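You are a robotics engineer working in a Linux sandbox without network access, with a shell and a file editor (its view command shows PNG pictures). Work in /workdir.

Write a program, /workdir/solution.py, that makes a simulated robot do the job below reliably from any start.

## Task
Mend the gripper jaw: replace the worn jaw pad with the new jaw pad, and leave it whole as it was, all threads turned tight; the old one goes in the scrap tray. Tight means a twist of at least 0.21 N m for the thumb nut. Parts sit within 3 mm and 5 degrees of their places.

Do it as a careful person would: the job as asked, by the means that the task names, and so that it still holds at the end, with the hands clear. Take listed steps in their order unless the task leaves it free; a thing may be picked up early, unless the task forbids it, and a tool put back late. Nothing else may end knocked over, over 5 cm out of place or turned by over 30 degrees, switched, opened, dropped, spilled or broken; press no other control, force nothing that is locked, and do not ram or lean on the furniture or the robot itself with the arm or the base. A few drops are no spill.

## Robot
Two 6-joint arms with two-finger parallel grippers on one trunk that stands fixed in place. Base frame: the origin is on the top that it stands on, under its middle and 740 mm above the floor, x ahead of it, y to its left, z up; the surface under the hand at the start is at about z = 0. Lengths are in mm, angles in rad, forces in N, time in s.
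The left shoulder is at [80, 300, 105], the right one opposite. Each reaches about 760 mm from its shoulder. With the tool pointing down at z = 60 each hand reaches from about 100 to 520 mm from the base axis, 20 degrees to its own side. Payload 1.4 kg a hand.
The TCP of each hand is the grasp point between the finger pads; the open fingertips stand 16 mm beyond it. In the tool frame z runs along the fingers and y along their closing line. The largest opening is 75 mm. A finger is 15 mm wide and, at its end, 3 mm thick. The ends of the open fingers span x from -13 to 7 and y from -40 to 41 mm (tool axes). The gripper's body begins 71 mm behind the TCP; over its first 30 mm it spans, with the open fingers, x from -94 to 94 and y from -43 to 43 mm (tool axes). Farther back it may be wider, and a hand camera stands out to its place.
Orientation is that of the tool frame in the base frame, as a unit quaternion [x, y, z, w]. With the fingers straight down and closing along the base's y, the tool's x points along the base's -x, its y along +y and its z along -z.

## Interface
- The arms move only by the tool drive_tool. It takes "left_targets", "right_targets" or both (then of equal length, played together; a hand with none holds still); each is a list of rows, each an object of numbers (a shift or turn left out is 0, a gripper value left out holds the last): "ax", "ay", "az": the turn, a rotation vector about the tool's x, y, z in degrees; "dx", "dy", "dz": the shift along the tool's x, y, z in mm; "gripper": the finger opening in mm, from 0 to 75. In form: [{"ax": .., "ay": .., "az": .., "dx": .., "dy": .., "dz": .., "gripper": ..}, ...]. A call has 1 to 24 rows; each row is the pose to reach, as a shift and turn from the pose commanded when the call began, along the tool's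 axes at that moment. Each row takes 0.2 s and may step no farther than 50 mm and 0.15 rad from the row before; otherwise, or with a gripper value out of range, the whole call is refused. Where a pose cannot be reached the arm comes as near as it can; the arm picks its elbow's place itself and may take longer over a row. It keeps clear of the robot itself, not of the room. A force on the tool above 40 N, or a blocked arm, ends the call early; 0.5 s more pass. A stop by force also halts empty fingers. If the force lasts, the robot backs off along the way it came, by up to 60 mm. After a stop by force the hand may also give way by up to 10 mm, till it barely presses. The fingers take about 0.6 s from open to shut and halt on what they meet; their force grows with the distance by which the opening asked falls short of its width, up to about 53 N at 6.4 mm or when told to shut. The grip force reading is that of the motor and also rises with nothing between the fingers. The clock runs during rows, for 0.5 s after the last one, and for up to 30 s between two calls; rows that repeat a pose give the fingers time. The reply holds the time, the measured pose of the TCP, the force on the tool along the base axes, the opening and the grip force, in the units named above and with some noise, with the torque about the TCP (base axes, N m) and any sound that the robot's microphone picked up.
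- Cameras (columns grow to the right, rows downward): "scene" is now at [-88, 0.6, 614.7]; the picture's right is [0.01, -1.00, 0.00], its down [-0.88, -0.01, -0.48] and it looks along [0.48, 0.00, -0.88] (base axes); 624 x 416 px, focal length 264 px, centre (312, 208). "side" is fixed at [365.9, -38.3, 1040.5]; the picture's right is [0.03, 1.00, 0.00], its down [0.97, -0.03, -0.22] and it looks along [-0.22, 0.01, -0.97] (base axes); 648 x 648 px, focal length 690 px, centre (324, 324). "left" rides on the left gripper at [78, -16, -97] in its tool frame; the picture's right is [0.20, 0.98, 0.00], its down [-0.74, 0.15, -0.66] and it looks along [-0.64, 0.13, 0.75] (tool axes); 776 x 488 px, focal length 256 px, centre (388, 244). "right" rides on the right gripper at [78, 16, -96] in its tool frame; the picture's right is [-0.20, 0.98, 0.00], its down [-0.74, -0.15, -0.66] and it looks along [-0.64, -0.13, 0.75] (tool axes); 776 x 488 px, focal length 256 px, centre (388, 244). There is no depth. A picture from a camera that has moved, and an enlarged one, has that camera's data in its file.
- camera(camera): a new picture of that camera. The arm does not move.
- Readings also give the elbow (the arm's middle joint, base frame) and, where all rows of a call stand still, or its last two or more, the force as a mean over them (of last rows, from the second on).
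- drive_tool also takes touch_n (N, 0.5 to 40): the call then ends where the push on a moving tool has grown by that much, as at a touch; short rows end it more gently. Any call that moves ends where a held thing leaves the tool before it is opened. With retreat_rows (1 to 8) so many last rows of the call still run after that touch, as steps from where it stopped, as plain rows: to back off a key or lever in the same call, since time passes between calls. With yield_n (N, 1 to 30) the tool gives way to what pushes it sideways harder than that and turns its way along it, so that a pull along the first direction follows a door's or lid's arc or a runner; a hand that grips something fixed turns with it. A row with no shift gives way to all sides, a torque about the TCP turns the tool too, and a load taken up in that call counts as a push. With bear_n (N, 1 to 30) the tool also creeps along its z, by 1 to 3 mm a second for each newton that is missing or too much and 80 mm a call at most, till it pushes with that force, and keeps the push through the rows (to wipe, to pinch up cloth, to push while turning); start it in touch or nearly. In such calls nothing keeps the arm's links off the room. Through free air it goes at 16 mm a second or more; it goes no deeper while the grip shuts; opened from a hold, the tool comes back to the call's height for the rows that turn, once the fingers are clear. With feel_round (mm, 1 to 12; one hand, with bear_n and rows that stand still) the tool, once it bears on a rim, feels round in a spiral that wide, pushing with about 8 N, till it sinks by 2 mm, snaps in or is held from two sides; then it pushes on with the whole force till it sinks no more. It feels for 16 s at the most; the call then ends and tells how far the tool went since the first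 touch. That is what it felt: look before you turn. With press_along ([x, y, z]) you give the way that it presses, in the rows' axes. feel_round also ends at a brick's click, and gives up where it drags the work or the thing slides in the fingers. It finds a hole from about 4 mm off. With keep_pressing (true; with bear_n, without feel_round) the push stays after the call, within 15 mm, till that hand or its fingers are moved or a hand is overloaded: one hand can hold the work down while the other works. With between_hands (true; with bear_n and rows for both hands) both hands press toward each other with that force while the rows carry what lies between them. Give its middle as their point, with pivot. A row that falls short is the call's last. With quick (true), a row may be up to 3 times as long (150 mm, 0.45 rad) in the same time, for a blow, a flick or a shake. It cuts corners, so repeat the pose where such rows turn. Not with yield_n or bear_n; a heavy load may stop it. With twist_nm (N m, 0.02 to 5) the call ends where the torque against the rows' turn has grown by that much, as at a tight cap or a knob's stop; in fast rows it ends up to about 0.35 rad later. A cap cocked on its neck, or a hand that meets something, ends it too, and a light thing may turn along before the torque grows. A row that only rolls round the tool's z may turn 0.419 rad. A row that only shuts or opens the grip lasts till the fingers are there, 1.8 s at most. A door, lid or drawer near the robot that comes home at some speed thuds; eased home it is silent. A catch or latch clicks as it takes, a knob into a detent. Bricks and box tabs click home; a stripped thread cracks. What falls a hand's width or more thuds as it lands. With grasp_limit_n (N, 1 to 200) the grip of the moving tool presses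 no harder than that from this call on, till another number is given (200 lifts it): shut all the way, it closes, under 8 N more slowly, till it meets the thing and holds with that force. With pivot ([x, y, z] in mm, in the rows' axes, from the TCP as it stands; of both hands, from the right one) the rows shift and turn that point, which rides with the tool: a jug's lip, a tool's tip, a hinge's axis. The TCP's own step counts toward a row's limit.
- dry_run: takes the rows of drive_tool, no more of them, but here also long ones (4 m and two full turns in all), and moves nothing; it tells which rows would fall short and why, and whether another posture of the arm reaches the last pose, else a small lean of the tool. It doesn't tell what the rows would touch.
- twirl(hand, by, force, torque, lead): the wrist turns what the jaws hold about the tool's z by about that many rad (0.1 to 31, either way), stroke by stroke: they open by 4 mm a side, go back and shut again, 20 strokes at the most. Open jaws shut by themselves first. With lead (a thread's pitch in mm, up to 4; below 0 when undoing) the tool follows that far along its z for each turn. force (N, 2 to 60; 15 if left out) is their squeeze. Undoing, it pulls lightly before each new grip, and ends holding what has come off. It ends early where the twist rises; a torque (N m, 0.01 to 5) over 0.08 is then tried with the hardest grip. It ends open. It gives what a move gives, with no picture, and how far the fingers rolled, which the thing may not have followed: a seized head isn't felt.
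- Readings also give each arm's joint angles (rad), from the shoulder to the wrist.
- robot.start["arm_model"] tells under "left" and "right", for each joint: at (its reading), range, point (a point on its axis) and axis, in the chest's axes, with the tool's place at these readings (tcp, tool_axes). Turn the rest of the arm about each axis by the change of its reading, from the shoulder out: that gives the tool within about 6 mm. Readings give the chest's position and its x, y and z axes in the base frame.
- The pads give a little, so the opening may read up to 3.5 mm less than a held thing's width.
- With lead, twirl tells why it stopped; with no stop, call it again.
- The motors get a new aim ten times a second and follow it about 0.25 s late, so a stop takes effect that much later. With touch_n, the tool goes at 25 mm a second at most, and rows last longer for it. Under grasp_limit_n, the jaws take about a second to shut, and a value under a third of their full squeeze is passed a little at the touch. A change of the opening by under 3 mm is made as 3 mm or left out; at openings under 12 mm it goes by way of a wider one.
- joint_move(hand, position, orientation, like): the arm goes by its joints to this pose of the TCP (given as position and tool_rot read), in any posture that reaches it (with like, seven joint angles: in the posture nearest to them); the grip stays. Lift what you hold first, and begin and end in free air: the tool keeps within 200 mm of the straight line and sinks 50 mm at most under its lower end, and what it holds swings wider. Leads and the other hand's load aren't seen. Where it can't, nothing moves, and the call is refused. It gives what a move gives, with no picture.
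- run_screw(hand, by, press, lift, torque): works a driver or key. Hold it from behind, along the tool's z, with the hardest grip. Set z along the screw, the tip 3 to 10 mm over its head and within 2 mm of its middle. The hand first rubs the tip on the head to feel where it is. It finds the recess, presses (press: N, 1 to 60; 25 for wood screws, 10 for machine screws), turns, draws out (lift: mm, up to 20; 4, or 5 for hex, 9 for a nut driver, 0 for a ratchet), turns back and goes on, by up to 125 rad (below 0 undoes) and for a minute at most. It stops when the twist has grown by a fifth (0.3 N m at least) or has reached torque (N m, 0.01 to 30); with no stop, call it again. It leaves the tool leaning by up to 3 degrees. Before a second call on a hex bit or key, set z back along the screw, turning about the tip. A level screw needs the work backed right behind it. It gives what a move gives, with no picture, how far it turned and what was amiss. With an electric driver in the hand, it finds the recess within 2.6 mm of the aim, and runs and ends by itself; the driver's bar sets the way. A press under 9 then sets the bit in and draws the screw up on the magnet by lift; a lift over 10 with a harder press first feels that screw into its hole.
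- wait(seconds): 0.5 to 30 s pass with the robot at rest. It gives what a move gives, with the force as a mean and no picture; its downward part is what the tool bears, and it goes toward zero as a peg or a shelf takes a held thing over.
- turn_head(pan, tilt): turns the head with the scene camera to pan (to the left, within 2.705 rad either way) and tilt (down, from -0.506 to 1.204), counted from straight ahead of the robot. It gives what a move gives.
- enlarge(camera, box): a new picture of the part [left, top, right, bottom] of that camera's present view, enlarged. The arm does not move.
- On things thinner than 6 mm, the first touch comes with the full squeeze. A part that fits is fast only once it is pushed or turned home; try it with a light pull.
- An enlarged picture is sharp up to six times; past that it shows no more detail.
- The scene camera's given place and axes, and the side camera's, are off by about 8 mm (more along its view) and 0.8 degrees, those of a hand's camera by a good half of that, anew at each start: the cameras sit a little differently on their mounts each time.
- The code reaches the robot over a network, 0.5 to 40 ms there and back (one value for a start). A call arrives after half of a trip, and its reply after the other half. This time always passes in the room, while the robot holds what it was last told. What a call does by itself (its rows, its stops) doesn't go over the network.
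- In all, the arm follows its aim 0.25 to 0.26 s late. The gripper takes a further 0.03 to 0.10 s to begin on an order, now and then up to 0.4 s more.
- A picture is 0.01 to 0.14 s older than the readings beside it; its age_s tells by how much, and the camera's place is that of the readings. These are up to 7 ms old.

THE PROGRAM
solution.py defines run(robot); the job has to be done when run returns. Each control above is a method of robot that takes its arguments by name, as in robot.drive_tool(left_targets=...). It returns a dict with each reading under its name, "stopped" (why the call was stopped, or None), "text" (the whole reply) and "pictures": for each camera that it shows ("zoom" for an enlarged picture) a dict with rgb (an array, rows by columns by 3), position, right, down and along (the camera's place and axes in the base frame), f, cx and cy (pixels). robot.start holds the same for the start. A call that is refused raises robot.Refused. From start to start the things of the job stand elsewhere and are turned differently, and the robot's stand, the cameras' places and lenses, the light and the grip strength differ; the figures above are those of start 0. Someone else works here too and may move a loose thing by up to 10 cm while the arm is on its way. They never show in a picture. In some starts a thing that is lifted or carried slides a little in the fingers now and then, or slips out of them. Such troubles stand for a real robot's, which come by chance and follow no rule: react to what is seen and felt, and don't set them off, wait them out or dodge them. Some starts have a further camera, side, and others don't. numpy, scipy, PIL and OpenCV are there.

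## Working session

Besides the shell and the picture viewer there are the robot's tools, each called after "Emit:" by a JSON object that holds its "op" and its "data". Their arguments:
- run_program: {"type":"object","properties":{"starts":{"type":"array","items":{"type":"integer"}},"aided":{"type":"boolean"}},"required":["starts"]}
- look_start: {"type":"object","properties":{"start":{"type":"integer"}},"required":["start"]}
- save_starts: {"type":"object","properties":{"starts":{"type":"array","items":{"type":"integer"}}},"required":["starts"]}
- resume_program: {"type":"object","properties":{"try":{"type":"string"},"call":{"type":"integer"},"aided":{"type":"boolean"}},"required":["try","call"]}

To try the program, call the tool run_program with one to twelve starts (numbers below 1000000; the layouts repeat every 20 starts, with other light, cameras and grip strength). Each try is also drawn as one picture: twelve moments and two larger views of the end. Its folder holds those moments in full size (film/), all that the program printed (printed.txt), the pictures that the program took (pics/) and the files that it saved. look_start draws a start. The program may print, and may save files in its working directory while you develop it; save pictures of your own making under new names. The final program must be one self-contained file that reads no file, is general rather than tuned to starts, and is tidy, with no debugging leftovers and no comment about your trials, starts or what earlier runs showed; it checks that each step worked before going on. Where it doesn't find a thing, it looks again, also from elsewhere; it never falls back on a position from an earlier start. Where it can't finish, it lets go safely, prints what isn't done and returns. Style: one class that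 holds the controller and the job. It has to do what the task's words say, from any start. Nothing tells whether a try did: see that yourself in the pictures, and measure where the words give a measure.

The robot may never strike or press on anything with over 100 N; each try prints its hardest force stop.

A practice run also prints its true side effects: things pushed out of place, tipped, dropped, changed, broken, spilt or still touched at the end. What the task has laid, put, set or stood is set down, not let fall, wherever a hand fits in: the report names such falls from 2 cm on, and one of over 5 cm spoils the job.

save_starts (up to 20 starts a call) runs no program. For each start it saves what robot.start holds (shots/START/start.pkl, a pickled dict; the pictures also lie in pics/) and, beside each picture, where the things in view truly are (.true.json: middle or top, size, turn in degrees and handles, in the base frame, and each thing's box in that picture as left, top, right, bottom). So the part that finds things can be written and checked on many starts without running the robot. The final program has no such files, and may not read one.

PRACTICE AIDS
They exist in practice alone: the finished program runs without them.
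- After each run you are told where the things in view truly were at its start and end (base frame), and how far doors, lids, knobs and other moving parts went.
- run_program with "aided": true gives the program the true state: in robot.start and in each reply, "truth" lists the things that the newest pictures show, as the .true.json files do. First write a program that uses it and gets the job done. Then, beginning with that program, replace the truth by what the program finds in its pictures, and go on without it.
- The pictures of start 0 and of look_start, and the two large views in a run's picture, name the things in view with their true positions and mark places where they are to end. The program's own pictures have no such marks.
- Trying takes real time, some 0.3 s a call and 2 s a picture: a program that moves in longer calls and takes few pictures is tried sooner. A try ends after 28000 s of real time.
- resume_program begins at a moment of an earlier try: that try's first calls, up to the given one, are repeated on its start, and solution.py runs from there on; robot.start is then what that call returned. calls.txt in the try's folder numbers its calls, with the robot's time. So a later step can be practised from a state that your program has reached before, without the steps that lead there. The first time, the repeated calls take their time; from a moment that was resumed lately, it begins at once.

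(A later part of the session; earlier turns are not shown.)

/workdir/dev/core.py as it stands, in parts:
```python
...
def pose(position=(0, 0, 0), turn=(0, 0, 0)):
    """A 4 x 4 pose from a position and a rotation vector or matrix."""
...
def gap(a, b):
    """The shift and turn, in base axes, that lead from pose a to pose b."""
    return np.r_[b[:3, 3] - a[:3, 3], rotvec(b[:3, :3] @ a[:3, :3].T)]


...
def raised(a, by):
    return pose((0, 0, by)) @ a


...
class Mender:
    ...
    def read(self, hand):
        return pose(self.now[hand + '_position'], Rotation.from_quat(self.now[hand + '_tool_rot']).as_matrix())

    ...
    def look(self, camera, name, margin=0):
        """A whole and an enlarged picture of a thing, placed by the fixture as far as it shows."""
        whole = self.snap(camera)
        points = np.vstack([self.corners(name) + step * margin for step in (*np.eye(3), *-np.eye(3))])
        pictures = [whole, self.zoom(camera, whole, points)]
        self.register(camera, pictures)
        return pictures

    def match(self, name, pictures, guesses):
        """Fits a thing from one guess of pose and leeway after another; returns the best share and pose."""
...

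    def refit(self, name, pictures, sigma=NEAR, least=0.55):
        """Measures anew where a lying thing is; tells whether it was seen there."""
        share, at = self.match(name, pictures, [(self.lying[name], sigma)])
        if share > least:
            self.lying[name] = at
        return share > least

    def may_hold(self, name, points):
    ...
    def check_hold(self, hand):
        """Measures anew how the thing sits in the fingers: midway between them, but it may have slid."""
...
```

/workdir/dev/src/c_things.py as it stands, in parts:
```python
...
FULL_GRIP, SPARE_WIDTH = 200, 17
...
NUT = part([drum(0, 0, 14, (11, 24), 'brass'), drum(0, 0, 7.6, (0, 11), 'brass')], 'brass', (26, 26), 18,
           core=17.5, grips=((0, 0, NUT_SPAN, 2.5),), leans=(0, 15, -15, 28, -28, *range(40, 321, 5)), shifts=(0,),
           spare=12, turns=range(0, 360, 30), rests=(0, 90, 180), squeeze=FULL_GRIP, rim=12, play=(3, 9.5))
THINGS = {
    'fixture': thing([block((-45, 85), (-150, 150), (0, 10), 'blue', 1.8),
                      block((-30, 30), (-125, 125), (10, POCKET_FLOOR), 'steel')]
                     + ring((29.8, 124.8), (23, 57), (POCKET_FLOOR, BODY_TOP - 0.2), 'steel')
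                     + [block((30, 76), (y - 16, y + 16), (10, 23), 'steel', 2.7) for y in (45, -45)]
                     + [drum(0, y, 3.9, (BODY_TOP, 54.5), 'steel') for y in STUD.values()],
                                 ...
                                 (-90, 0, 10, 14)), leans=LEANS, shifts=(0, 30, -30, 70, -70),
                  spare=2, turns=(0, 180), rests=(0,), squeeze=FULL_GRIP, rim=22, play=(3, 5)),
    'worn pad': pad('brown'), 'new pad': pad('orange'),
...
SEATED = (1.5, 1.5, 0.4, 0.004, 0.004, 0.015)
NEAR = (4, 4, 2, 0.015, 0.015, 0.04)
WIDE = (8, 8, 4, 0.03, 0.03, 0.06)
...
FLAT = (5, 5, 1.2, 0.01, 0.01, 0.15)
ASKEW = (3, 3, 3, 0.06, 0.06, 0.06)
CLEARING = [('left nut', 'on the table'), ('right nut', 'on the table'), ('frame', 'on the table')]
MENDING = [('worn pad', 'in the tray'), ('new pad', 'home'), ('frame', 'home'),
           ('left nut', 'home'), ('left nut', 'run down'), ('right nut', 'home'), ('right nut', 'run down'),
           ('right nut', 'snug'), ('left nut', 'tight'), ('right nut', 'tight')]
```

```bash
cd /workdir/dev; cat src/f_handling.py
```

```text
    # ---- Handling

    def comfort(self, hand, tool):
        """How easily the hand comes down to a pose; it likes its roll in the middle of the range."""
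        ease = min(self.ease(hand, tool), self.ease(hand, raised(tool, 35)) + 0.05, 0.35)
        return ease + 0.01 * np.cos(np.radians(heading(tool) - self.bearing(hand, tool[:3, 3]) - 180))

    def facing(self, hand, name, at, grasp):
        """Of the poses that look alike for a thing, the one that the hand reaches most easily, and how easily.

        The frame goes back the way round that it was, if it can."""
        cap = 0.05 if name == 'frame' and self.is_home(name, at) else 1
        return max(((at @ spin(turn), min(self.comfort(hand, at @ spin(turn) @ grasp), cap if turn else 1))
                    for turn in THINGS[name].turns), key=lambda option: option[1])

    def grasps(self, name):
        """The ways to grip a thing from above as it lies, each as deep as the things around it allow:
        their cost, the tool's pose in the thing's frame, and the width between the fingers."""
        kind, relief = THINGS[name], cv2.dilate(self.relief(name), np.ones((5, 5)))
        at = raised(self.lying[name], max(0, -self.corners(name)[:, 2].min()))
        backs = np.arange(0, kind.spare + 1, 2)
        for grip, turn, shift, lean in product(kind.grips, kind.turns, kind.shifts, kind.leans):
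            grasp = grasp_of(kind, grip, turn, shift, lean)
            tool = at @ grasp
            if slant(tool) < 50:
                room = headroom(relief, carry(tool, hand_points(grip[2] + SPARE_WIDTH))
                                - backs[:, None, None] * tool[:3, 2])
                costs = backs / 150 + np.maximum(0, 2 - room) / 12
                if costs.min() < 0.8:
                    yield (costs.min() + abs(wrap(lean)) / 300 + abs(shift) / 100 + abs(tool[2, 1]),
                           grasp @ pose((0, 0, -backs[costs.argmin()])), grip[2])

    def plan(self, name, goal):
        """The best hands and grasps for a thing, first those that also reach its goal; the more has gone
        wrong, the more the choice is varied."""
        at, options, random = self.lying[name], [], np.random.default_rng(self.tries)
        for (cost, grasp, span), hand in product(self.grasps(name), HANDS):
            ease = self.comfort(hand, at @ grasp)
            if ease > -0.2:
                onward = (0 if not is_plain(name, grasp) else 1 if goal is None
                          else max(0, self.facing(hand, name, goal, grasp)[1]))
                merit = (min(ease, onward, 0.32) + min(ease, 0.12) + ease / 100 - cost
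                         - np.linalg.norm(self.base(hand) - at[:2, 3]) / 50000)
                options.append((merit + random.normal(0, 0.002 * self.tries ** 2), hand, grasp, span))
        return [option[1:] for option in sorted(options, key=lambda option: -option[0])[:60]]

    def free_spots(self, name, rest, yaws, hands):
        """The clear places within these hands' range for a thing that rests this way; first come those that are
        near its seat, but roomy and well away from the robot."""
        floor = cv2.dilate(self.bare, np.ones((9, 9))) * (self.relief(name) == 0)
        clear = cv2.distanceTransform(floor, cv2.DIST_L2, 5)
        near = carry(self.lying['fixture'], (-95, 2 * SEATS[name][1], 0))
        places = np.array(list(product(np.arange(100, 450, 10), np.arange(-440, 441, 20), [0])))
        for base in map(self.base, hands):
            places = places[np.abs(np.linalg.norm(places[:, :2] - base, axis=1) - 310) < 170]
        away = np.min([np.linalg.norm(places[:, :2] - post, axis=1) for post in (0, *map(self.base, HANDS))], axis=0)
        remote, spots = np.linalg.norm(places - near, axis=1) + 3 * np.maximum(0, 180 - away), []
        for yaw in yaws:
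            room = lookup(clear, carry(spin(yaw) @ rest, THINGS[name].wire) + places[:, None]).min(1)
            cost = remote + abs(wrap(yaw)) / 2 + 6 * np.maximum(0, 35 - room)
            spots += [(cost[i], yaw, i) for i in np.flatnonzero(room > 12)]
        return [pose(places[i]) @ spin(yaw) @ rest for _, yaw, i in sorted(spots)]

    def obstacles(self, without):
        """A map of the heights of what stands on the table, with a margin round it."""
        heights = cv2.dilate(self.relief(without), np.ones((13, 13)))
        return np.where(heights > 0, heights + 5, -np.inf)

    def is_handy(self, hand, tool, obstacles, least):
        """Whether the open hand has room at a pose, and reaches it with this ease."""
        return (headroom(obstacles, carry(tool, hand_points(self.span[hand] + SPARE_WIDTH))) > 0
                and self.comfort(hand, tool) > least)

    def take_hold(self, hand, name):
        self.held[hand] = (name, inverse(self.tool(hand)) @ self.lying.pop(name))

    def holding(self, hand):
        return self.tool(hand) @ self.held[hand][1]

    def check_hold(self, hand):
        """Measures anew how the thing sits in the fingers: midway between them, but it may have slid."""
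        name, offset = self.held[hand]
        if not self.gripped(hand):
            raise RuntimeError(f'the {name} has slipped out of the fingers')
        self.held[hand] = (name, squared(offset))
        pictures = self.look(hand, name)
        at = self.holding(hand)
        share, at = self.match(name, pictures, [(raised(at, -sag), (0.4, slide, slide, slide / 50, 0.003, 0.003))
                                                for sag, slide in ((0, 2.5), (5, 7))])
        if share > 0.55:
            self.held[hand] = (name, inverse(self.tool(hand)) @ at)

    def approach(self, hand, name, grasp, margin):
        """Brings the open fingers round a thing, looking at it on the way."""
        seated = self.is_home(name, self.lying[name])
        if not self.cruise(hand, self.over(hand, self.lying[name] @ grasp @ pose((0, 0, -22)))):
            raise RuntimeError(f'the way to the {name} was cut short')
        for back, sigma, least in ((22, WIDE, 0.55), (0, NEAR, 0.45), (0, NEAR, 0.45)):
            if not self.refit(name, self.look(hand, name), SEATED if seated else sigma, least):
                raise RuntimeError(f'the {name} is not where it was')
            goal = self.lying[name] @ grasp @ pose((0, 0, -back))
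            if back and not seated and not self.reaches(hand, self.lying[name] @ grasp, margin / 2):
                raise RuntimeError(f'the {name} lies too near the robot for this grip')
            if not self.settle(hand, goal, 1 + back / 10, 3, touch_n=20):
                if back or np.linalg.norm(gap(self.tool(hand), goal)[:3]) > 7:
                    raise RuntimeError(f'something is in the way to the {name}')
                return self.unload(hand)

    def pick(self, name, goal):
        """Grips a lying thing; returns the hand that holds it."""
        for (margin, spare), (hand, grasp, span) in product(((10, SPARE_WIDTH), (10, 9), (5, 9), (0, 9)),
                                                            self.plan(name, goal)):
            self.use(hand)
            self.span[hand] = span
            if abs(self.width(hand) - span - spare) > 3:
                self.grip(hand, span + spare)
            if self.reaches(hand, self.lying[name] @ grasp, margin):
                break
        else:
            raise RuntimeError(f'the {name} is out of reach')
        self.approach(hand, name, grasp, margin)
        self.grip(hand, 0, THINGS[name].squeeze)
        for back in (2, 4):
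            if self.width(hand) > span and not self.gripped(hand):
                self.release(hand)
                self.settle(hand, self.lying[name] @ grasp @ pose((0, 0, -back)), 0.7)
                self.grip(hand, 0, THINGS[name].squeeze)
        if name == 'frame' and self.gripped(hand):
            self.deepen(hand)
        if not self.gripped(hand):
            raise RuntimeError(f'the fingers missed the {name}')
        self.take_hold(hand, name)
        return hand

    def deepen(self, hand):
        """Slides the fingers down the sides of a flat thing till their tips stand on what it lies on."""
        self.grip(hand, self.width(hand) + 4)
        self.line(hand, self.tool(hand) @ pose((0, 0, 7)))
        self.grip(hand, 0)

    def bring(self, hand, goal):
        """Carries the held thing over its goal; returns the goal as the hand will meet it."""
        name, offset = self.held[hand]
        goal = self.facing(hand, name, goal, inverse(offset))[0]
        if not self.cruise(hand, self.over(hand, goal @ inverse(offset))):
            raise RuntimeError(f'the way with the {name} was cut short')
        return goal

    def hover(self, hand, goal, within, tries):
        """Brings the held thing to a pose by sight."""
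        for _ in range(tries):
            self.check_hold(hand)
            miss = gap(self.holding(hand), goal)
            if np.linalg.norm(miss[:3] * [1, 1, 0.4]) < within and np.degrees(np.linalg.norm(miss[3:])) < within:
                break
            if not self.settle(hand, goal @ inverse(self.held[hand][1]), within * 0.7, touch_n=15):
                raise RuntimeError(f'the {self.held[hand][0]} was stopped on its way down')

    def let_go(self, hand):
        self.unload(hand)
        name = self.held[hand][0]
        self.lying[name] = self.holding(hand)
        del self.held[hand]
        self.release(hand)

    def set_down(self, hand, goal, within=6):
        """Lowers the held thing till the table or the tray bears it, and lets go."""
        name = self.held[hand][0]
        self.hover(hand, raised(goal, 14), 3, 3)
        self.press(hand, 3)
        if self.holding(hand)[2, 3] > goal[2, 3] + within or not self.gripped(hand):
            raise RuntimeError(f'the {name} did not come down on its place')
        self.let_go(hand)

    def lay_aside(self, hand, goal):
        """Sets the held thing on the table, if possible where the best hand for its goal can take it on."""
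        name, offset = self.held[hand]
        kind, obstacles, teams = THINGS[name], self.obstacles(name), [{hand: inverse(offset)}]
        if goal is not None:
            plain = grasp_of(kind, kind.grips[0])
            teams.insert(0, {max(HANDS, key=lambda other: self.facing(other, name, goal, plain)[1]): plain, **teams[0]})
        for grasps, least in product(teams, (0.3, 0.15)):
            for spot in self.free_spots(name, np.eye(4), (0,) if kind is NUT else (0, 30, -30, 60, -60, 90), grasps):
                tools = {other: self.facing(other, name, spot, grasp)[0] @ grasp for other, grasp in grasps.items()}
                if (all(self.is_handy(other, tool, obstacles, least) for other, tool in tools.items())
                        and self.reaches(hand, tools[hand], 10)):
                    return self.set_down(hand, self.bring(hand, spot))
        raise RuntimeError(f'there is no room to lay the {name} aside')

    def turning_pose(self, hand):
        """A pose of the tool in which a thing that is held askew meets the table as nearly upright as can be.

        Where that is not far enough for a nut, the place must let the hand take it again from the other side."""
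        name, offset = self.held[hand]
        kind, grasp, obstacles = THINGS[name], inverse(offset), self.obstacles(name)
        axis = grasp[:3, 1] if kind is NUT else np.array([0, 1, 0])
        angle = np.degrees(np.arctan2(np.cross((0, 0, 1), grasp[:3, 2]) @ axis, -grasp[2, 2]))
        points = hand_points(self.span[hand] + SPARE_WIDTH)
        for lean in np.sign(angle) * np.arange(min(abs(angle), 58), 0, -4):
            rest = pose(turn=axis * np.radians(angle - lean))
            rest = raised(rest, -carry(rest, kind.points)[:, 2].min())
            if carry(rest @ grasp, points[points[:, 2] < -30])[:, 2].min() < 2:
                continue
            again = pose(kind.core, axis * np.radians(2 * lean)) @ pose(-kind.core) @ grasp
            tools = [grasp, again] if kind is NUT and tilt(rest) > 20 else [grasp]
            for spot in self.free_spots(name, rest, range(-180, 180, 30), [hand]):
                if (all(self.is_handy(hand, spot @ tool, obstacles, 0.12) for tool in tools)
                        and self.is_handy(hand, withdrawn(kind, spot @ grasp), obstacles, -1)
                        and self.reaches(hand, spot @ grasp, 10)):
                    return spot @ grasp
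        raise RuntimeError(f'there is no room to turn the {name} over')

    def turn_up(self, hand):
        """Lays a thing that is held askew on the table, so that it falls on the face that is nearer its foot."""
        name, goal = self.held[hand][0], self.turning_pose(hand)
        if not (self.cruise(hand, self.over(hand, goal)) and self.settle(hand, raised(goal, 14), 2, touch_n=15)):
            raise RuntimeError(f'the way with the {name} was cut short')
        self.press(hand, 3)
        self.let_go(hand)
        self.line(hand, withdrawn(THINGS[name], self.tool(hand)), stride=8)

    def roll_over(self, hand):
        """Sets a pad that is held head down on the table, and rolls it over with a finger against its flange."""
        name, offset = self.held[hand]
        obstacles = self.obstacles(name)
        for spot in self.free_spots(name, pose((0, 0, 26), (0, np.pi, 0)), range(-180, 180, 30), [hand]):
            tools = [spot @ pose((ahead, 0, 0)) @ inverse(offset) for ahead, _ in ROLLING]
            if all(self.is_handy(hand, tool, obstacles, 0.15) for tool in tools) and self.reaches(hand, tools[0], 10):
                break
        else:
            raise RuntimeError(f'there is no room to roll the {name} over')
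        if not (self.cruise(hand, self.over(hand, tools[0])) and self.settle(hand, raised(tools[0], 8), 2, touch_n=15)):
            raise RuntimeError(f'the way with the {name} was cut short')
        self.press(hand, 3)
        self.let_go(hand)
        self.follow(hand, [pose(spot[:3, 0] * ahead + (0, 0, up)) @ self.tool(hand) for ahead, up in ROLLING],
                    touch_n=15)

    def discard(self, hand, goal):
        """Sets the held thing down in the tray, which it looks at from above."""
        turn = inverse(goal) @ self.bring(hand, goal)
        if not self.refit('tray', self.look(hand, 'tray'), WIDE):
            raise RuntimeError('the tray is not where it was')
        self.set_down(hand, self.destination(self.held[hand][0], 'in the tray') @ turn, within=14)

    def is_home(self, name, at):
        miss = carry(inverse(self.seat(name)), at[:3, 3])
        return np.abs(miss[:2]).max() < THINGS[name].play[0] and miss[2] < THINGS[name].play[1] and tilt(at) < 12

    def insert(self, hand, goal):
        """Fits the held thing on its seat, feeling round where it meets a rim, or else lays it aside."""
        name = self.held[hand][0]
        goal = self.bring(hand, goal)
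        above = raised(goal, THINGS[name].rim + 5)
        for _ in range(4):
            self.hover(hand, above, 1.1, 4)
            for options in ({}, {'feel_round': 5}):
                self.press(hand, 5, **options)
                self.check_hold(hand)
                if self.is_home(name, self.holding(hand)):
                    self.let_go(hand)
                    self.lying[name] = raised(goal, max(0, self.lying[name][2, 3] - goal[2, 3] - 3))
                    return
            self.unload(hand)
            self.rise(hand, (above @ inverse(self.held[hand][1]))[2, 3] + 3, touch_n=15)
        self.lay_aside(hand, goal)
```

```bash
cd /workdir/dev; cat src/g_nuts.py src/h_job.py; cat shim.py; cat x14.py
```

```text
    # ---- The thumb nuts

    def on_stud(self, side, height, roll):
        """The tool's pose for a nut at this height of a stud, rolled from the middle of its range."""
        point = carry(self.lying['fixture'], (0, STUD[side], height + NUT_HOLD))
        return downward(point, self.bearing(side, point) + 180 + roll)

    def roll(self, side):
        tool = self.tool(side)
        return wrap(heading(tool) - self.bearing(side, tool[:3, 3]) - 180)

    def twist(self, side):
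        return self.now[side + '_moment'][2]

    def nut_height(self, side):
        """Looks at a nut on its stud and tells how high it is."""
        name = side + ' nut'
        pictures = self.look(side, name)
        self.lying[name] = raised(self.seat(name), self.lying[name][2, 3] - FRAME_TOP)
        for leeway in (1.5, 6):
            if self.refit(name, pictures, (0.7, 0.7, leeway, 0.01, 0.01, 0.001)):
                return self.lying[name][2, 3]
        raise RuntimeError(f'the {name} is not seen on its stud')

    def stroke(self, side, height, to, lead=PITCH, **options):
        """Rolls the hand about a stud, following its thread."""
        roll = self.roll(side)
        turns = np.linspace(0, to - roll, 2 + int(abs(to - roll) / 8.3))[1:]
        return self.follow(side, [self.on_stud(side, height + lead * turn / 360, roll + turn) for turn in turns],
                           **options)

    def grip_nut(self, side, roll):
        """Takes a new grip on a nut on its stud, at this roll; tells how high the nut is."""
        name = side + ' nut'
        height, self.span[side] = self.lying[name][2, 3], NUT_SPAN
        self.release(side)
        if np.linalg.norm(gap(self.tool(side), self.on_stud(side, height, 0))[:3]) < 8:
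            self.stroke(side, height, roll, lead=0)
        elif not self.cruise(side, self.over(side, self.on_stud(side, height, roll))):
            raise RuntimeError(f'the way to the {name} was cut short')
        for _ in range(3):
            height = self.nut_height(side)
            goal = self.on_stud(side, height, roll)
            miss = np.linalg.norm(gap(self.tool(side), goal)[:3])
            self.settle(side, goal, 1, 3)
            if miss < 8:
                break
        self.grip(side, 0)
        if not self.gripped(side):
            raise RuntimeError(f'the fingers missed the {name}')
        return height

    def unscrew(self, side):
        """Undoes a nut stroke by stroke, till a light pull lifts it off."""
        name = side + ' nut'
        for _ in range(24):
            height = self.grip_nut(side, -SWEEP)
            self.stroke(side, height, SWEEP)
            if height > THREAD_START - 1.5 and self.gripped(side):
                start = self.tool(side)
                self.line(side, raised(start, 12), stride=2, touch_n=9)
                if self.tool(side)[2, 3] > start[2, 3] + 6 and self.gripped(side):
                    self.lying[name] = self.tool(side) @ inverse(downward((0, 0, NUT_HOLD), 90))
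                    self.take_hold(side, name)
                    return
                self.line(side, start)
        raise RuntimeError(f'the {name} does not come off')

    def run_down(self, side):
        """Turns a nut down its stud till it meets the frame, and notes the twist that is read while it runs free."""
        drags = []
        for _ in range(24):
            height = self.grip_nut(side, SWEEP)
            push = {'bear_n': 2} if height > THREAD_START - 2 else {}
            if not self.stroke(side, height, -SWEEP, twist_nm=0.2, **push):
                drags.append(self.twist(side))
            elif height < FRAME_TOP + 2:
                self.release(side)
                self.drag[side] = np.median(drags) if drags else self.drag.get(side, 0.1)
                return
        raise RuntimeError(f'the {side} nut does not run down its stud')

    def tighten(self, side):
        """Turns a nut on in small steps, reading the twist at rest, till it is well above the one asked for."""
        name, firmest = side + ' nut', 0
        for _ in range(4):
            if self.grip_nut(side, SWEEP) > FRAME_TOP + 2.5:
                raise RuntimeError(f'the {name} is not down on the frame')
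            while firmest < FIRM and self.gripped(side) and self.roll(side) > -SWEEP:
                self.rows(side, [spin(5 if firmest < TIGHT else 2.5)] * 5)
                firmest = max(firmest, self.twist(side) - self.drag[side])
            self.release(side)
            if firmest >= FIRM:
                break
        if firmest < TIGHT + 0.05:
            raise RuntimeError(f'the {name} does not get tight')
        print(f'The {name} bears {firmest:.2f} N m.')

    # ---- The job

    def is_done(self, name, state):
        if name not in self.lying:
            return False
        at, core = self.lying[name], THINGS[name].core
        in_tray = (np.abs(carry(inverse(self.lying['tray']) @ at, core)) < (45, 75, 30)).all()
        return {'on the table': carry(at, core)[2] < core[2] + 6 and not in_tray, 'in the tray': in_tray,
                'home': self.is_home(name, at)}.get(state, (name, state) in self.turned)

    def steps_left(self):
        """What is still to be done, in its order: the things and the states that they are to be in."""
        clearing = (CLEARING if not self.is_done('new pad', 'home')
                    else CLEARING[:2] if not self.is_done('frame', 'home') else [])
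        return [step for step in clearing + MENDING if not self.is_done(*step)]

    def destination(self, name, state):
        if state == 'in the tray':
            return self.lying['tray'] @ pose((0, 0, TRAY_FLOOR))
        return self.seat(name) if state == 'home' else None

    def take(self, name, goal):
        """Takes a thing up; a nut on a stud is undone first."""
        self.turned = {step for step in self.turned if step[0] != name}
        if THINGS[name] is NUT and self.is_home(name, self.lying[name]):
            hand = name.split()[0]
            self.use(hand)
            self.unscrew(hand)
        else:
            hand = self.pick(name, goal)
        self.rise(hand, self.carrying_height(hand))

    def move(self, name, state):
        """Takes a thing to the table, the tray or its seat, or as far toward it as one grip allows."""
        goal = self.destination(name, state)
        if not self.held:
            self.take(name, goal)
        hand, = self.held
        self.use(hand)
        if slant(self.held[hand][1]) > 35:
            (self.roll_over if 'pad' in name and slant(self.held[hand][1]) > 135 else self.turn_up)(hand)
            return self.find(name, self.trace)
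        self.check_hold(hand)
        grasp = inverse(self.held[hand][1])
        if goal is None or not is_plain(name, grasp) or self.facing(hand, name, goal, grasp)[1] <= 0:
            self.lay_aside(hand, goal)
        else:
            (self.insert if state == 'home' else self.discard)(hand, goal)
        self.rise(hand, self.tool(hand)[2, 3] + 30)
        if not self.refit(name, self.look(hand, name), least=0.3 if state == 'in the tray' else 0.5):
            raise RuntimeError(f'the {name} is not where it was put')

    def turn(self, name, state):
        side = name.split()[0]
        self.use(side)
        (self.run_down if state == 'run down' else self.tighten)(side)
        self.turned.add((name, state))

    def draw_back(self):
        """Takes the working hand out of the way, with what it still holds."""
        hand = self.active
        if hand in self.held and not self.gripped(hand):
            at = self.holding(hand)
            self.lying[self.held.pop(hand)[0]] = raised(at, -at[2, 3])
        if hand is not None:
            self.unload(hand)
            if hand not in self.held:
                self.release(hand)
                if self.width(hand) < self.span[hand] + SPARE_WIDTH - 4:
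                    self.grip(hand, max(0, self.width(hand) - 4))
            self.rise(hand, self.carrying_height(hand), touch_n=15)
            self.rest(hand)

    def recover(self, name):
        """Finds out anew where everything is, after a mishap with a thing."""
        self.draw_back()
        self.review(['tray'])
        if not self.held:
            self.find(name, self.trace)
            self.review([other for other in SEATS if other != name])

    def mend(self):
        """Does step after step, and whatever a mishap has undone, till a last look finds nothing amiss."""
        self.survey()
        for _ in range(60):
            if not self.steps_left():
                self.draw_back()
                unseen = self.review(['tray', *SEATS])
                if unseen:
                    raise RuntimeError(f'the {unseen[0]} is not seen in the last look')
                if not self.steps_left():
                    return
            name, state = self.steps_left()[0]
            try:
                (self.turn if state in ('run down', 'snug', 'tight') else self.move)(name, state)
            except RuntimeError as mishap:
                print(f'Mishap: {mishap}.')
                self.recover(name)
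            self.tries = 0 if self.is_done(name, state) else self.tries + 1
            if self.tries > 12:
                break
        raise RuntimeError('the job makes no headway')

    def give_up(self):
        """Sets down what is still held, and takes the hands away."""
        self.draw_back()
        for hand in list(self.held):
            try:
                self.lay_aside(hand, None)
            except RuntimeError:
                self.press(hand, 3)
                self.let_go(hand)
            self.rest(hand)

    def work(self):
        try:
            self.mend()
            print('The jaw is mended.')
        except RuntimeError as reason:
            with suppress(RuntimeError):
                self.give_up()
            steps = self.steps_left() if 'new pad' in self.bodies() else MENDING
            print(f'Stopped: {reason}. Not done:', '; '.join(f'{name} {state}' for name, state in steps))


def run(robot):
    Mender(robot).work()


# ======== development shim ========
import pickle, time, sys, traceback, os
np.set_printoptions(precision=2, suppress=True, linewidth=190)
_fit = fit; _likely = likely_poses; _sil = silhouette
_log = open('log.txt', 'w', buffering=1)
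def log(*a): print(*a, file=_log)
TRUE = {'frame': 'clamp frame', 'worn pad': 'worn jaw pad', 'new pad': 'new jaw pad', 'left nut': 'thumb nut', 'right nut': 'thumb nut', 'tray': 'scrap tray'}
DEV = None; QUIET = False
def pack(p):
    return {k: (cv2.imencode('.jpg', v, [1, 96])[1] if k == 'rgb' else {h: (DEV.width(h), x[1]) for h, x in v.items()} if k == 'hands' else v) for k, v in p.items() if k != 'blurred'}
def centre(name, at): return carry(at, (0, 0, 13 if 'pad' in name else THINGS[name].points[:, 2].max() / 2))
def fit(pictures, bodies, moving, frame, sigma):
    m, sh, db = _fit(pictures, bodies, moving, frame, sigma)
    if QUIET: return m, sh, db
    e = gap(frame, m @ frame); at = m @ bodies[moving[0]][1]
    extra = ''
    if moving[0] in TRUE and DEV:
        c = centre(moving[0], at)
        extra = f' centre {c} tilt {tilt(at):.0f} {np.degrees(at[:2,2])} yaw {heading(at):.1f} {DEV.truth(moving[0], c)}'
    log(f'      [{DEV.n}:{DEV.k}] {sys._getframe(2).f_code.co_name} fit {moving[0]} share {sh:.2f} moved {e[:3]} {np.degrees(e[3:])}{extra}')
    if DEV.keep and (DEV.keep > 1 or moving[0] != 'fixture'):
        pickle.dump(([pack(p) for p in pictures], {k: (v[1], DEV.width(k) if k in HANDS else None) for k, v in bodies.items()}, moving, frame, sigma, m, sh, DEV.tr),
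                    open(f'fit_{DEV.n:04d}_{DEV.k}_{moving[0].replace(" ", "_")}.pkl', 'wb'))
    DEV.k += 1
    return m, sh, db
def likely_poses(silhouettes, relief, kind, near):
    t = time.process_time(); r = _likely(silhouettes, relief, kind, near)
    log(f'      likely {time.process_time()-t:.1f}s near {near}', ' | '.join(f'{sc:.2f} {carry(at, kind.core).round()} t{tilt(at):.0f}' for sc, at, _ in r))
    return r
class Dev(Mender):
    keep = 1; drops = {}; chance = 0
    def __init__(s, robot, state=None):
        global DEV
        DEV = s; s.n = 0; s.k = 0; s.tr = None; s.views = []; s.rng = np.random.default_rng(int(abs(robot.start['left_position'][0]) * 1000 + abs(robot.start['right_position'][2]) * 10)); s.dropped = {}
        if state:
            s.__dict__.update(pickle.load(open(state, 'rb'))); s.robot = robot
            if 'left_position' in robot.start: s.now = robot.start
        else: super().__init__(robot)
    def truth(s, name, c=None):
        t = s.tr; t = t['things'] if isinstance(t, dict) else t
        l = [(x['centre'], x['yaw'], x['tilt']) for x in t or [] if x['name'] == TRUE[name]]
        if c is not None and l: l = min(l, key=lambda x: np.linalg.norm(np.array(x[0]) - c))
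        return f'TRUE {l}' if l else ''
    def call(s, control, **kw):
        s.n += 1; s.k = 0
        r = super().call(control, **kw)
        if r.get('truth'): s.tr = r['truth']
        if control not in ('camera', 'enlarge'):
            h = 'left' if 'left_targets' in kw else 'right' if 'right_targets' in kw else kw.get('hand', s.active or 'left')
            rows = kw.get(h + '_targets', []); opt = {k: v for k, v in kw.items() if not k.endswith('_targets')}
            if rows and 'gripper' in rows[-1]: opt['g'] = rows[-1]['gripper']
            ex = ' | '.join(l[:150] for l in r['text'].split('\n') if l and not l.startswith(('left_', 'right_', 'chest', 'head', 't:', 'left joints', 'right joints')))
            if 'left_position' in r:
                t = s.tool(h); fr = sys._getframe(1); names = []
                while fr and len(names) < 4:
                    if fr.f_code.co_name not in ('rows', 'follow', 'call', '<genexpr>', '<lambda>'): names.append(fr.f_code.co_name)
                    fr = fr.f_back
                log(f'{s.n} t{r["t"]:.0f} {"<".join(names[:3])} {h[0]} x{len(rows)} {opt or ""} at {t[:3,3]} yaw {heading(t):.0f} sl {slant(t):.0f} F {r[h+"_force"]} M {r[h+"_moment"]} w {r[h+"_gripper_width"]} {ex}')
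            else: log(s.n, control, ex)
        return r
    def mark(s, tag):
        d = {k: v for k, v in s.__dict__.items() if k not in ('robot', 'views')}; d['now'] = dict(s.now, pictures=None)
        pickle.dump(d, open(f'state_{s.n}.pkl', 'wb')); log(f'#### {tag} at call {s.n}')
    def move(s, name, state):
        s.mark(f'move {name} {state}'); return super().move(name, state)
    def turn(s, name, state):
        s.mark(f'turn {name} {state}'); super().turn(name, state); log('>>>> drag', s.drag)
    def approach(s, hand, name, grasp, margin):
        t = s.lying[name] @ grasp
        log(f'>>>> grasp {name} {hand} margin {margin} span {s.span[hand]} at {grasp[:3,3]} slant {slant(grasp):.0f} tool slant {slant(t):.0f} z {t[:3,2]} ease {s.comfort(hand, t):.2f}')
        return super().approach(hand, name, grasp, margin)
    def recover(s, name):
        log('!!!! mishap', name, sys.exc_info()[1]); s.mark('mishap')
        super().recover(name)
    def examine(s, name, guess):
        s.views = []; lying = dict(s.lying); r = super().examine(name, guess); at = s.lying[name]; c = centre(name, at)
        log(f'>>>> examine [{s.n}] {name} {r} guess {guess[:2,3].round()} centre {c} tilt {tilt(at):.0f} yaw {heading(at):.0f} {s.truth(name, c)}')
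        pickle.dump((name, guess, lying, s.views, r, at, s.tr), open(f'exam_{s.n:04d}.pkl', 'wb')); return r
    def look(s, camera, name, margin=0):
        r = super().look(camera, name, margin)
        if margin: s.views.append([pack(p) for p in r])
        return r
    def weigh(s, name, views, at, sigma):
        global QUIET
        QUIET = True; r = super().weigh(name, views, at, sigma); QUIET = False
        log(f'      weigh {sigma[:3]} {r[0]:.2f} {centre(name, r[1])} t{tilt(r[1]):.0f}'); return r
    def anchor(s):
        a = s.lying['fixture'][:2, 3].copy(); super().anchor(); log('>>>> anchor', a, s.lying['fixture'][:2, 3], s.truth('frame'), s.error['left'][8:10])
    def review(s, names):
        r = super().review(names); log('>>>> review', names, 'unseen', r); return r
    rolled = 0; abut = 0; short = False; limit = 1e9
    def steps_left(s):
        if s.now['t'] > s.limit: raise TimeoutError('time limit')
        return [x for x in super().steps_left() if not (s.short and x[1] in ('run down', 'snug', 'tight'))]
    def turn_up(s, hand):
        log('>>>> turn_up', s.held[hand][0], f'grasp slant {slant(s.held[hand][1]):.0f}'); super().turn_up(hand)
    def bring(s, hand, goal):
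        name, offset = s.held[hand]
        if name == 'frame' and s.abut:
            s.abut -= 1; fx = s.lying['fixture']
            at = fx @ pose((-75, s.rng.uniform(-20, 20), 0)); s.set_down(hand, super().bring(hand, at))
            raise RuntimeError('TEST ABUT')
        if s.dropped.get(name, 0) < s.drops.get(name, 0) and s.rng.random() < s.chance:
            s.dropped[name] = s.dropped.get(name, 0) + 1
            path = s.route(hand, s.over(hand, s.facing(hand, name, goal, inverse(offset))[0] @ inverse(offset)))[:20]
            k = s.rng.integers(len(path)); rows = []
            if 'pad' in name and s.rolled:
                s.rolled -= 1; s.follow(hand, path[:k // 2 + 1]); t = s.tool(hand)
                opts = [raised(t, 15) @ pose(turn=(np.radians(d), 0, 0)) for d in (100, -100, 85, -85)]
                g = max(opts, key=lambda g: (s.ease(hand, g) > 0, -np.linalg.norm(carry(g, (0, 0, -150))[:2] - s.base(hand))))
                s.line(hand, g); s.grip(hand, 75); s.line(hand, raised(t, 15)); raise RuntimeError('TEST ROLLED DROP')
            for i, st in enumerate(s.steps(hand, path[:k + 2])):
                rows.append(dict(zip(('dx', 'dy', 'dz', 'ax', 'ay', 'az'), np.r_[st[:3, 3], np.degrees(rotvec(st))].tolist()), **({'gripper': 75} if i >= k - 1 else {})))
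            try: s.call('drive_tool', **{hand + '_targets': rows})
            except RuntimeError: s.grip(hand, 75)
            raise RuntimeError(f'TEST DROP at row {k} of {len(path)}')
        return super().bring(hand, goal)
def run(robot):
    s=Dev(robot)
    try: s.work()
    except Exception: log(traceback.format_exc()); raise
    log('END', s.tr)
```

```bash
cd /workdir/dev; cat fs3.py; echo -----; cat fs4.py; echo ----; cat st.py; ls ../runs | tail -30; df -h /workdir | tail -1
```

```text
import glob,random,sys,core
from vf import *
random.seed(2); rng=np.random.default_rng(0)
def f1(ps,b,mv,fr,d,sg):
    d=fr@pose(d)@inverse(fr); b2={k:(s,d@x if k in mv else x) for k,(s,x) in b.items()}
    mm,s2,_=core.fit(ps,b2,mv,d@fr,sg); return s2, (inverse(fr)@mm@d@fr)[:3,3]
for kind in ('frame','new_pad','worn_pad','tray'):
  for want in (WIDE,NEAR):
    fs=glob.glob(f'/workdir/runs/043_*/fit_*_{kind}.pkl')+glob.glob(f'/workdir/runs/036_*/fit_*_{kind}.pkl'); random.shuffle(fs); T=[];F=[]
    for f in fs:
        ps,b,mv,fr,sg,m,sh,tr=loadfit(f)
        if tuple(sg)!=want or len(ps)!=2 or ps[0]['f']>290 or sh<0.45 or ps[0]['pose'][2,3]>400 or fr[2,3]>25: continue
        s,p=f1(ps,b,mv,fr,(0,0,0),want)
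        alt=[f1(ps,b,mv,fr,(0,y,0),WIDE) for y in (40,-40,80,-80)]
        T.append((round(max([a for a,q in alt if np.linalg.norm(q-p)>12]+[0])-s,2),round(s,2)))
        if len(T)<14:
          for dy in rng.uniform(20,100,2)*[1,-1]:
            dx=rng.normal(0,3); s1,p1=f1(ps,b,mv,fr,(dx,dy,0),want)
            if np.linalg.norm(p1-p)>10 and s1>0.45:
                alt=[f1(ps,b,mv,fr,(dx,dy+y,0),WIDE) for y in (40,-40,80,-80)]; s2,p2=max(alt,key=lambda x:x[0])
                F.append((round(s2-s1,2),round(s1,2),int(dy),int(np.linalg.norm(p2-p))))
        if len(T)>50: break
    f=lambda L:' '.join('/'.join(map(str,x)) for x in L)
    print(kind,want[0],len(T),'true',f(sorted(T)[::-1][:8]),'\n   false',len(F),f(sorted(F)[:12]),flush=True)
-----
import glob,random,sys,core
from vf import *
random.seed(2); rng=np.random.default_rng(0)
def f1(ps,b,mv,fr,d,sg):
    d=fr@pose(d)@inverse(fr); b2={k:(s,d@x if k in mv else x) for k,(s,x) in b.items()}
    mm,s2,_=core.fit(ps,b2,mv,d@fr,sg); return s2, (inverse(fr)@mm@d@fr)[:3,3]
ALONG=(0.4,10,2,0.04,0.003,0.003)
for kind in ('frame','new_pad','worn_pad'):
    fs=glob.glob(f'/workdir/runs/043_*/fit_*_{kind}.pkl')+glob.glob(f'/workdir/runs/036_*/fit_*_{kind}.pkl'); random.shuffle(fs); T=[];F=[]
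    for f in fs:
        ps,b,mv,fr,sg,m,sh,tr=loadfit(f)
        if tuple(sg)[:2]!=(0.4,2.5): continue
        s,p=f1(ps,b,mv,fr,(0,0,0),sg)
        alt=[f1(ps,b,mv,fr,p+(0,y,0),ALONG) for y in (35,-35,70,-70)]
        T.append((round(max([a for a,q in alt if np.linalg.norm(q-p)>12]+[0])-s,2),round(s,2),int(fr[2,3]),f[18:26]+f.split('fit_')[1][:4]))
        if len(T)<14:
          for dy in rng.uniform(12,90 if kind=='frame' else 50,2)*[1,-1]:
            s1,p1=f1(ps,b,mv,fr,(0,dy,0),(0.4,7,7,0.14,0.003,0.003))
            if np.linalg.norm(p1-p)>5:
                alt=[f1(ps,b,mv,fr,p1+(0,y,0),ALONG) for y in (35,-35,70,-70)]; s2,p2=max(alt,key=lambda x:x[0])
                F.append((round(s2-s1,2),round(s1,2),int(dy),int(np.linalg.norm(p2-p))))
        if len(T)>90: break
    f=lambda L:' '.join('/'.join(map(str,x)) for x in L)
    print(kind,len(T),'true',f(sorted(T)[::-1][:9]),'\n   false',len(F),f(sorted(F)[:20]),flush=True)
----
import pickle,sys,time
from core import *
np.set_printoptions(precision=2, suppress=True, linewidth=170)
def load(run,n):
    m=Mender.__new__(Mender); m.__dict__.update(pickle.load(open(f'/workdir/runs/{run}/state_{n}.pkl','rb'))); return m
036_start300
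036_start304
036_start305
036_start309
036_start311
036_start312
036_start313
036_start316
036_start319
036_start325
036_start345
036_start365
037_start313
038_start313
039_start313
040_start313
041_start313
042_start313
043_start400
043_start401
043_start402
043_start403
043_start404
043_start405
043_start406
043_start407
043_start408
043_start409
043_start410
043_start411
/dev/vda        252G   16G   66G  20% /
```

```bash
cd /workdir/dev; rm -rf src_old7; cp -r src src_old7; python - <<'E'
import re
def sub(f,a,b):
    s=open('src/'+f).read(); assert s.count(a)==1,(f,a,s.count(a)); open('src/'+f,'w').write(s.replace(a,b))
sub('e_seeing.py','''    def refit(self, name, pictures, sigma=NEAR, least=0.55):
        """Measures anew where a lying thing is; tells whether it was seen there."""
        share, at = self.match(name, pictures, [(self.lying[name], sigma)])
        if share > least:
            self.lying[name] = at
        return share > least
''','''    def match_along(self, name, pictures, guesses, sigma):
        """A long thing's sides fit anywhere along it: given a leeway, a clearly better pose on that line wins."""
        fits = [self.match(name, pictures, guesses)]
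        if sigma and THINGS[name] is not NUT and fits[0][0] < 0.92:
            for shift in (-75, -37, 37, 75):
                share, at = self.match(name, pictures, [(fits[0][1] @ pose((0, shift, 0)), sigma)])
                fits.append((share - 0.08, at))
        return max(fits, key=lambda option: option[0])

    def refit(self, name, pictures, sigma=NEAR, least=0.55, along=None):
        """Measures anew where a lying thing is; tells whether it was seen there."""
        share, at = self.match_along(name, pictures, [(self.lying[name], sigma)], along)
        seen = share > least and np.linalg.norm(gap(self.lying[name], at)[:2]) < 30
        if seen:
            self.lying[name] = at
        return seen
''')
sub('f_handling.py','def check_hold(self, hand):','def check_hold(self, hand, along=None):')
sub('f_handling.py','''        share, at = self.match(name, pictures, [(raised(at, -sag), (0.4, slide, slide, slide / 50, 0.003, 0.003))
                                                for sag, slide in ((0, 2.5), (5, 7))])
''','''        share, at = self.match_along(name, pictures, [(at, HELD), (raised(at, -5), SLID)], along)
''')
sub('f_handling.py','''            if not self.refit(name, self.look(hand, name), SEATED if seated else sigma, least):
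''','''            sigma, along = (SEATED, None) if seated else (sigma, WIDE)
            if not self.refit(name, self.look(hand, name), sigma, least, along):
''')
sub('h_job.py','''        self.check_hold(hand)
        grasp''','''        self.check_hold(hand, along=(0.4, 10, 2, 0.04, 0.003, 0.003))
        grasp''')
sub('c_things.py','''ASKEW = (3, 3, 3, 0.06, 0.06, 0.06)
''','''ASKEW = (3, 3, 3, 0.06, 0.06, 0.06)
HELD = (0.4, 2.5, 2.5, 0.05, 0.003, 0.003)
SLID = (0.4, 7, 7, 0.14, 0.003, 0.003)
ALONG = (0.4, 10, 2, 0.04, 0.003, 0.003)
''')
sub('h_job.py','along=(0.4, 10, 2, 0.04, 0.003, 0.003)','ALONG')
sub('c_things.py','rests=(0,), squeeze=FULL_GRIP, rim=22','rests=(0,), squeeze=25, rim=22')
E
./mk.sh x14.py; awk 'length>120' core.py; grep -n "def deepen" -A6 core.py; grep -n "def grip(" -A3 core.py
```

```text
1277:    def deepen(self, hand):
1278-        """Slides the fingers down the sides of a flat thing till their tips stand on what it lies on."""
1279-        self.grip(hand, self.width(hand) + 4)
1280-        self.line(hand, self.tool(hand) @ pose((0, 0, 7)))
1281-        self.grip(hand, 0)
1282-
1283-    def bring(self, hand, goal):
833:    def grip(self, hand, opening, force=FULL_GRIP):
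834-        self.rows(hand, [np.eye(4)], gripper=opening, grasp_limit_n=force)
835-
836-    def gripped(self, hand):
```

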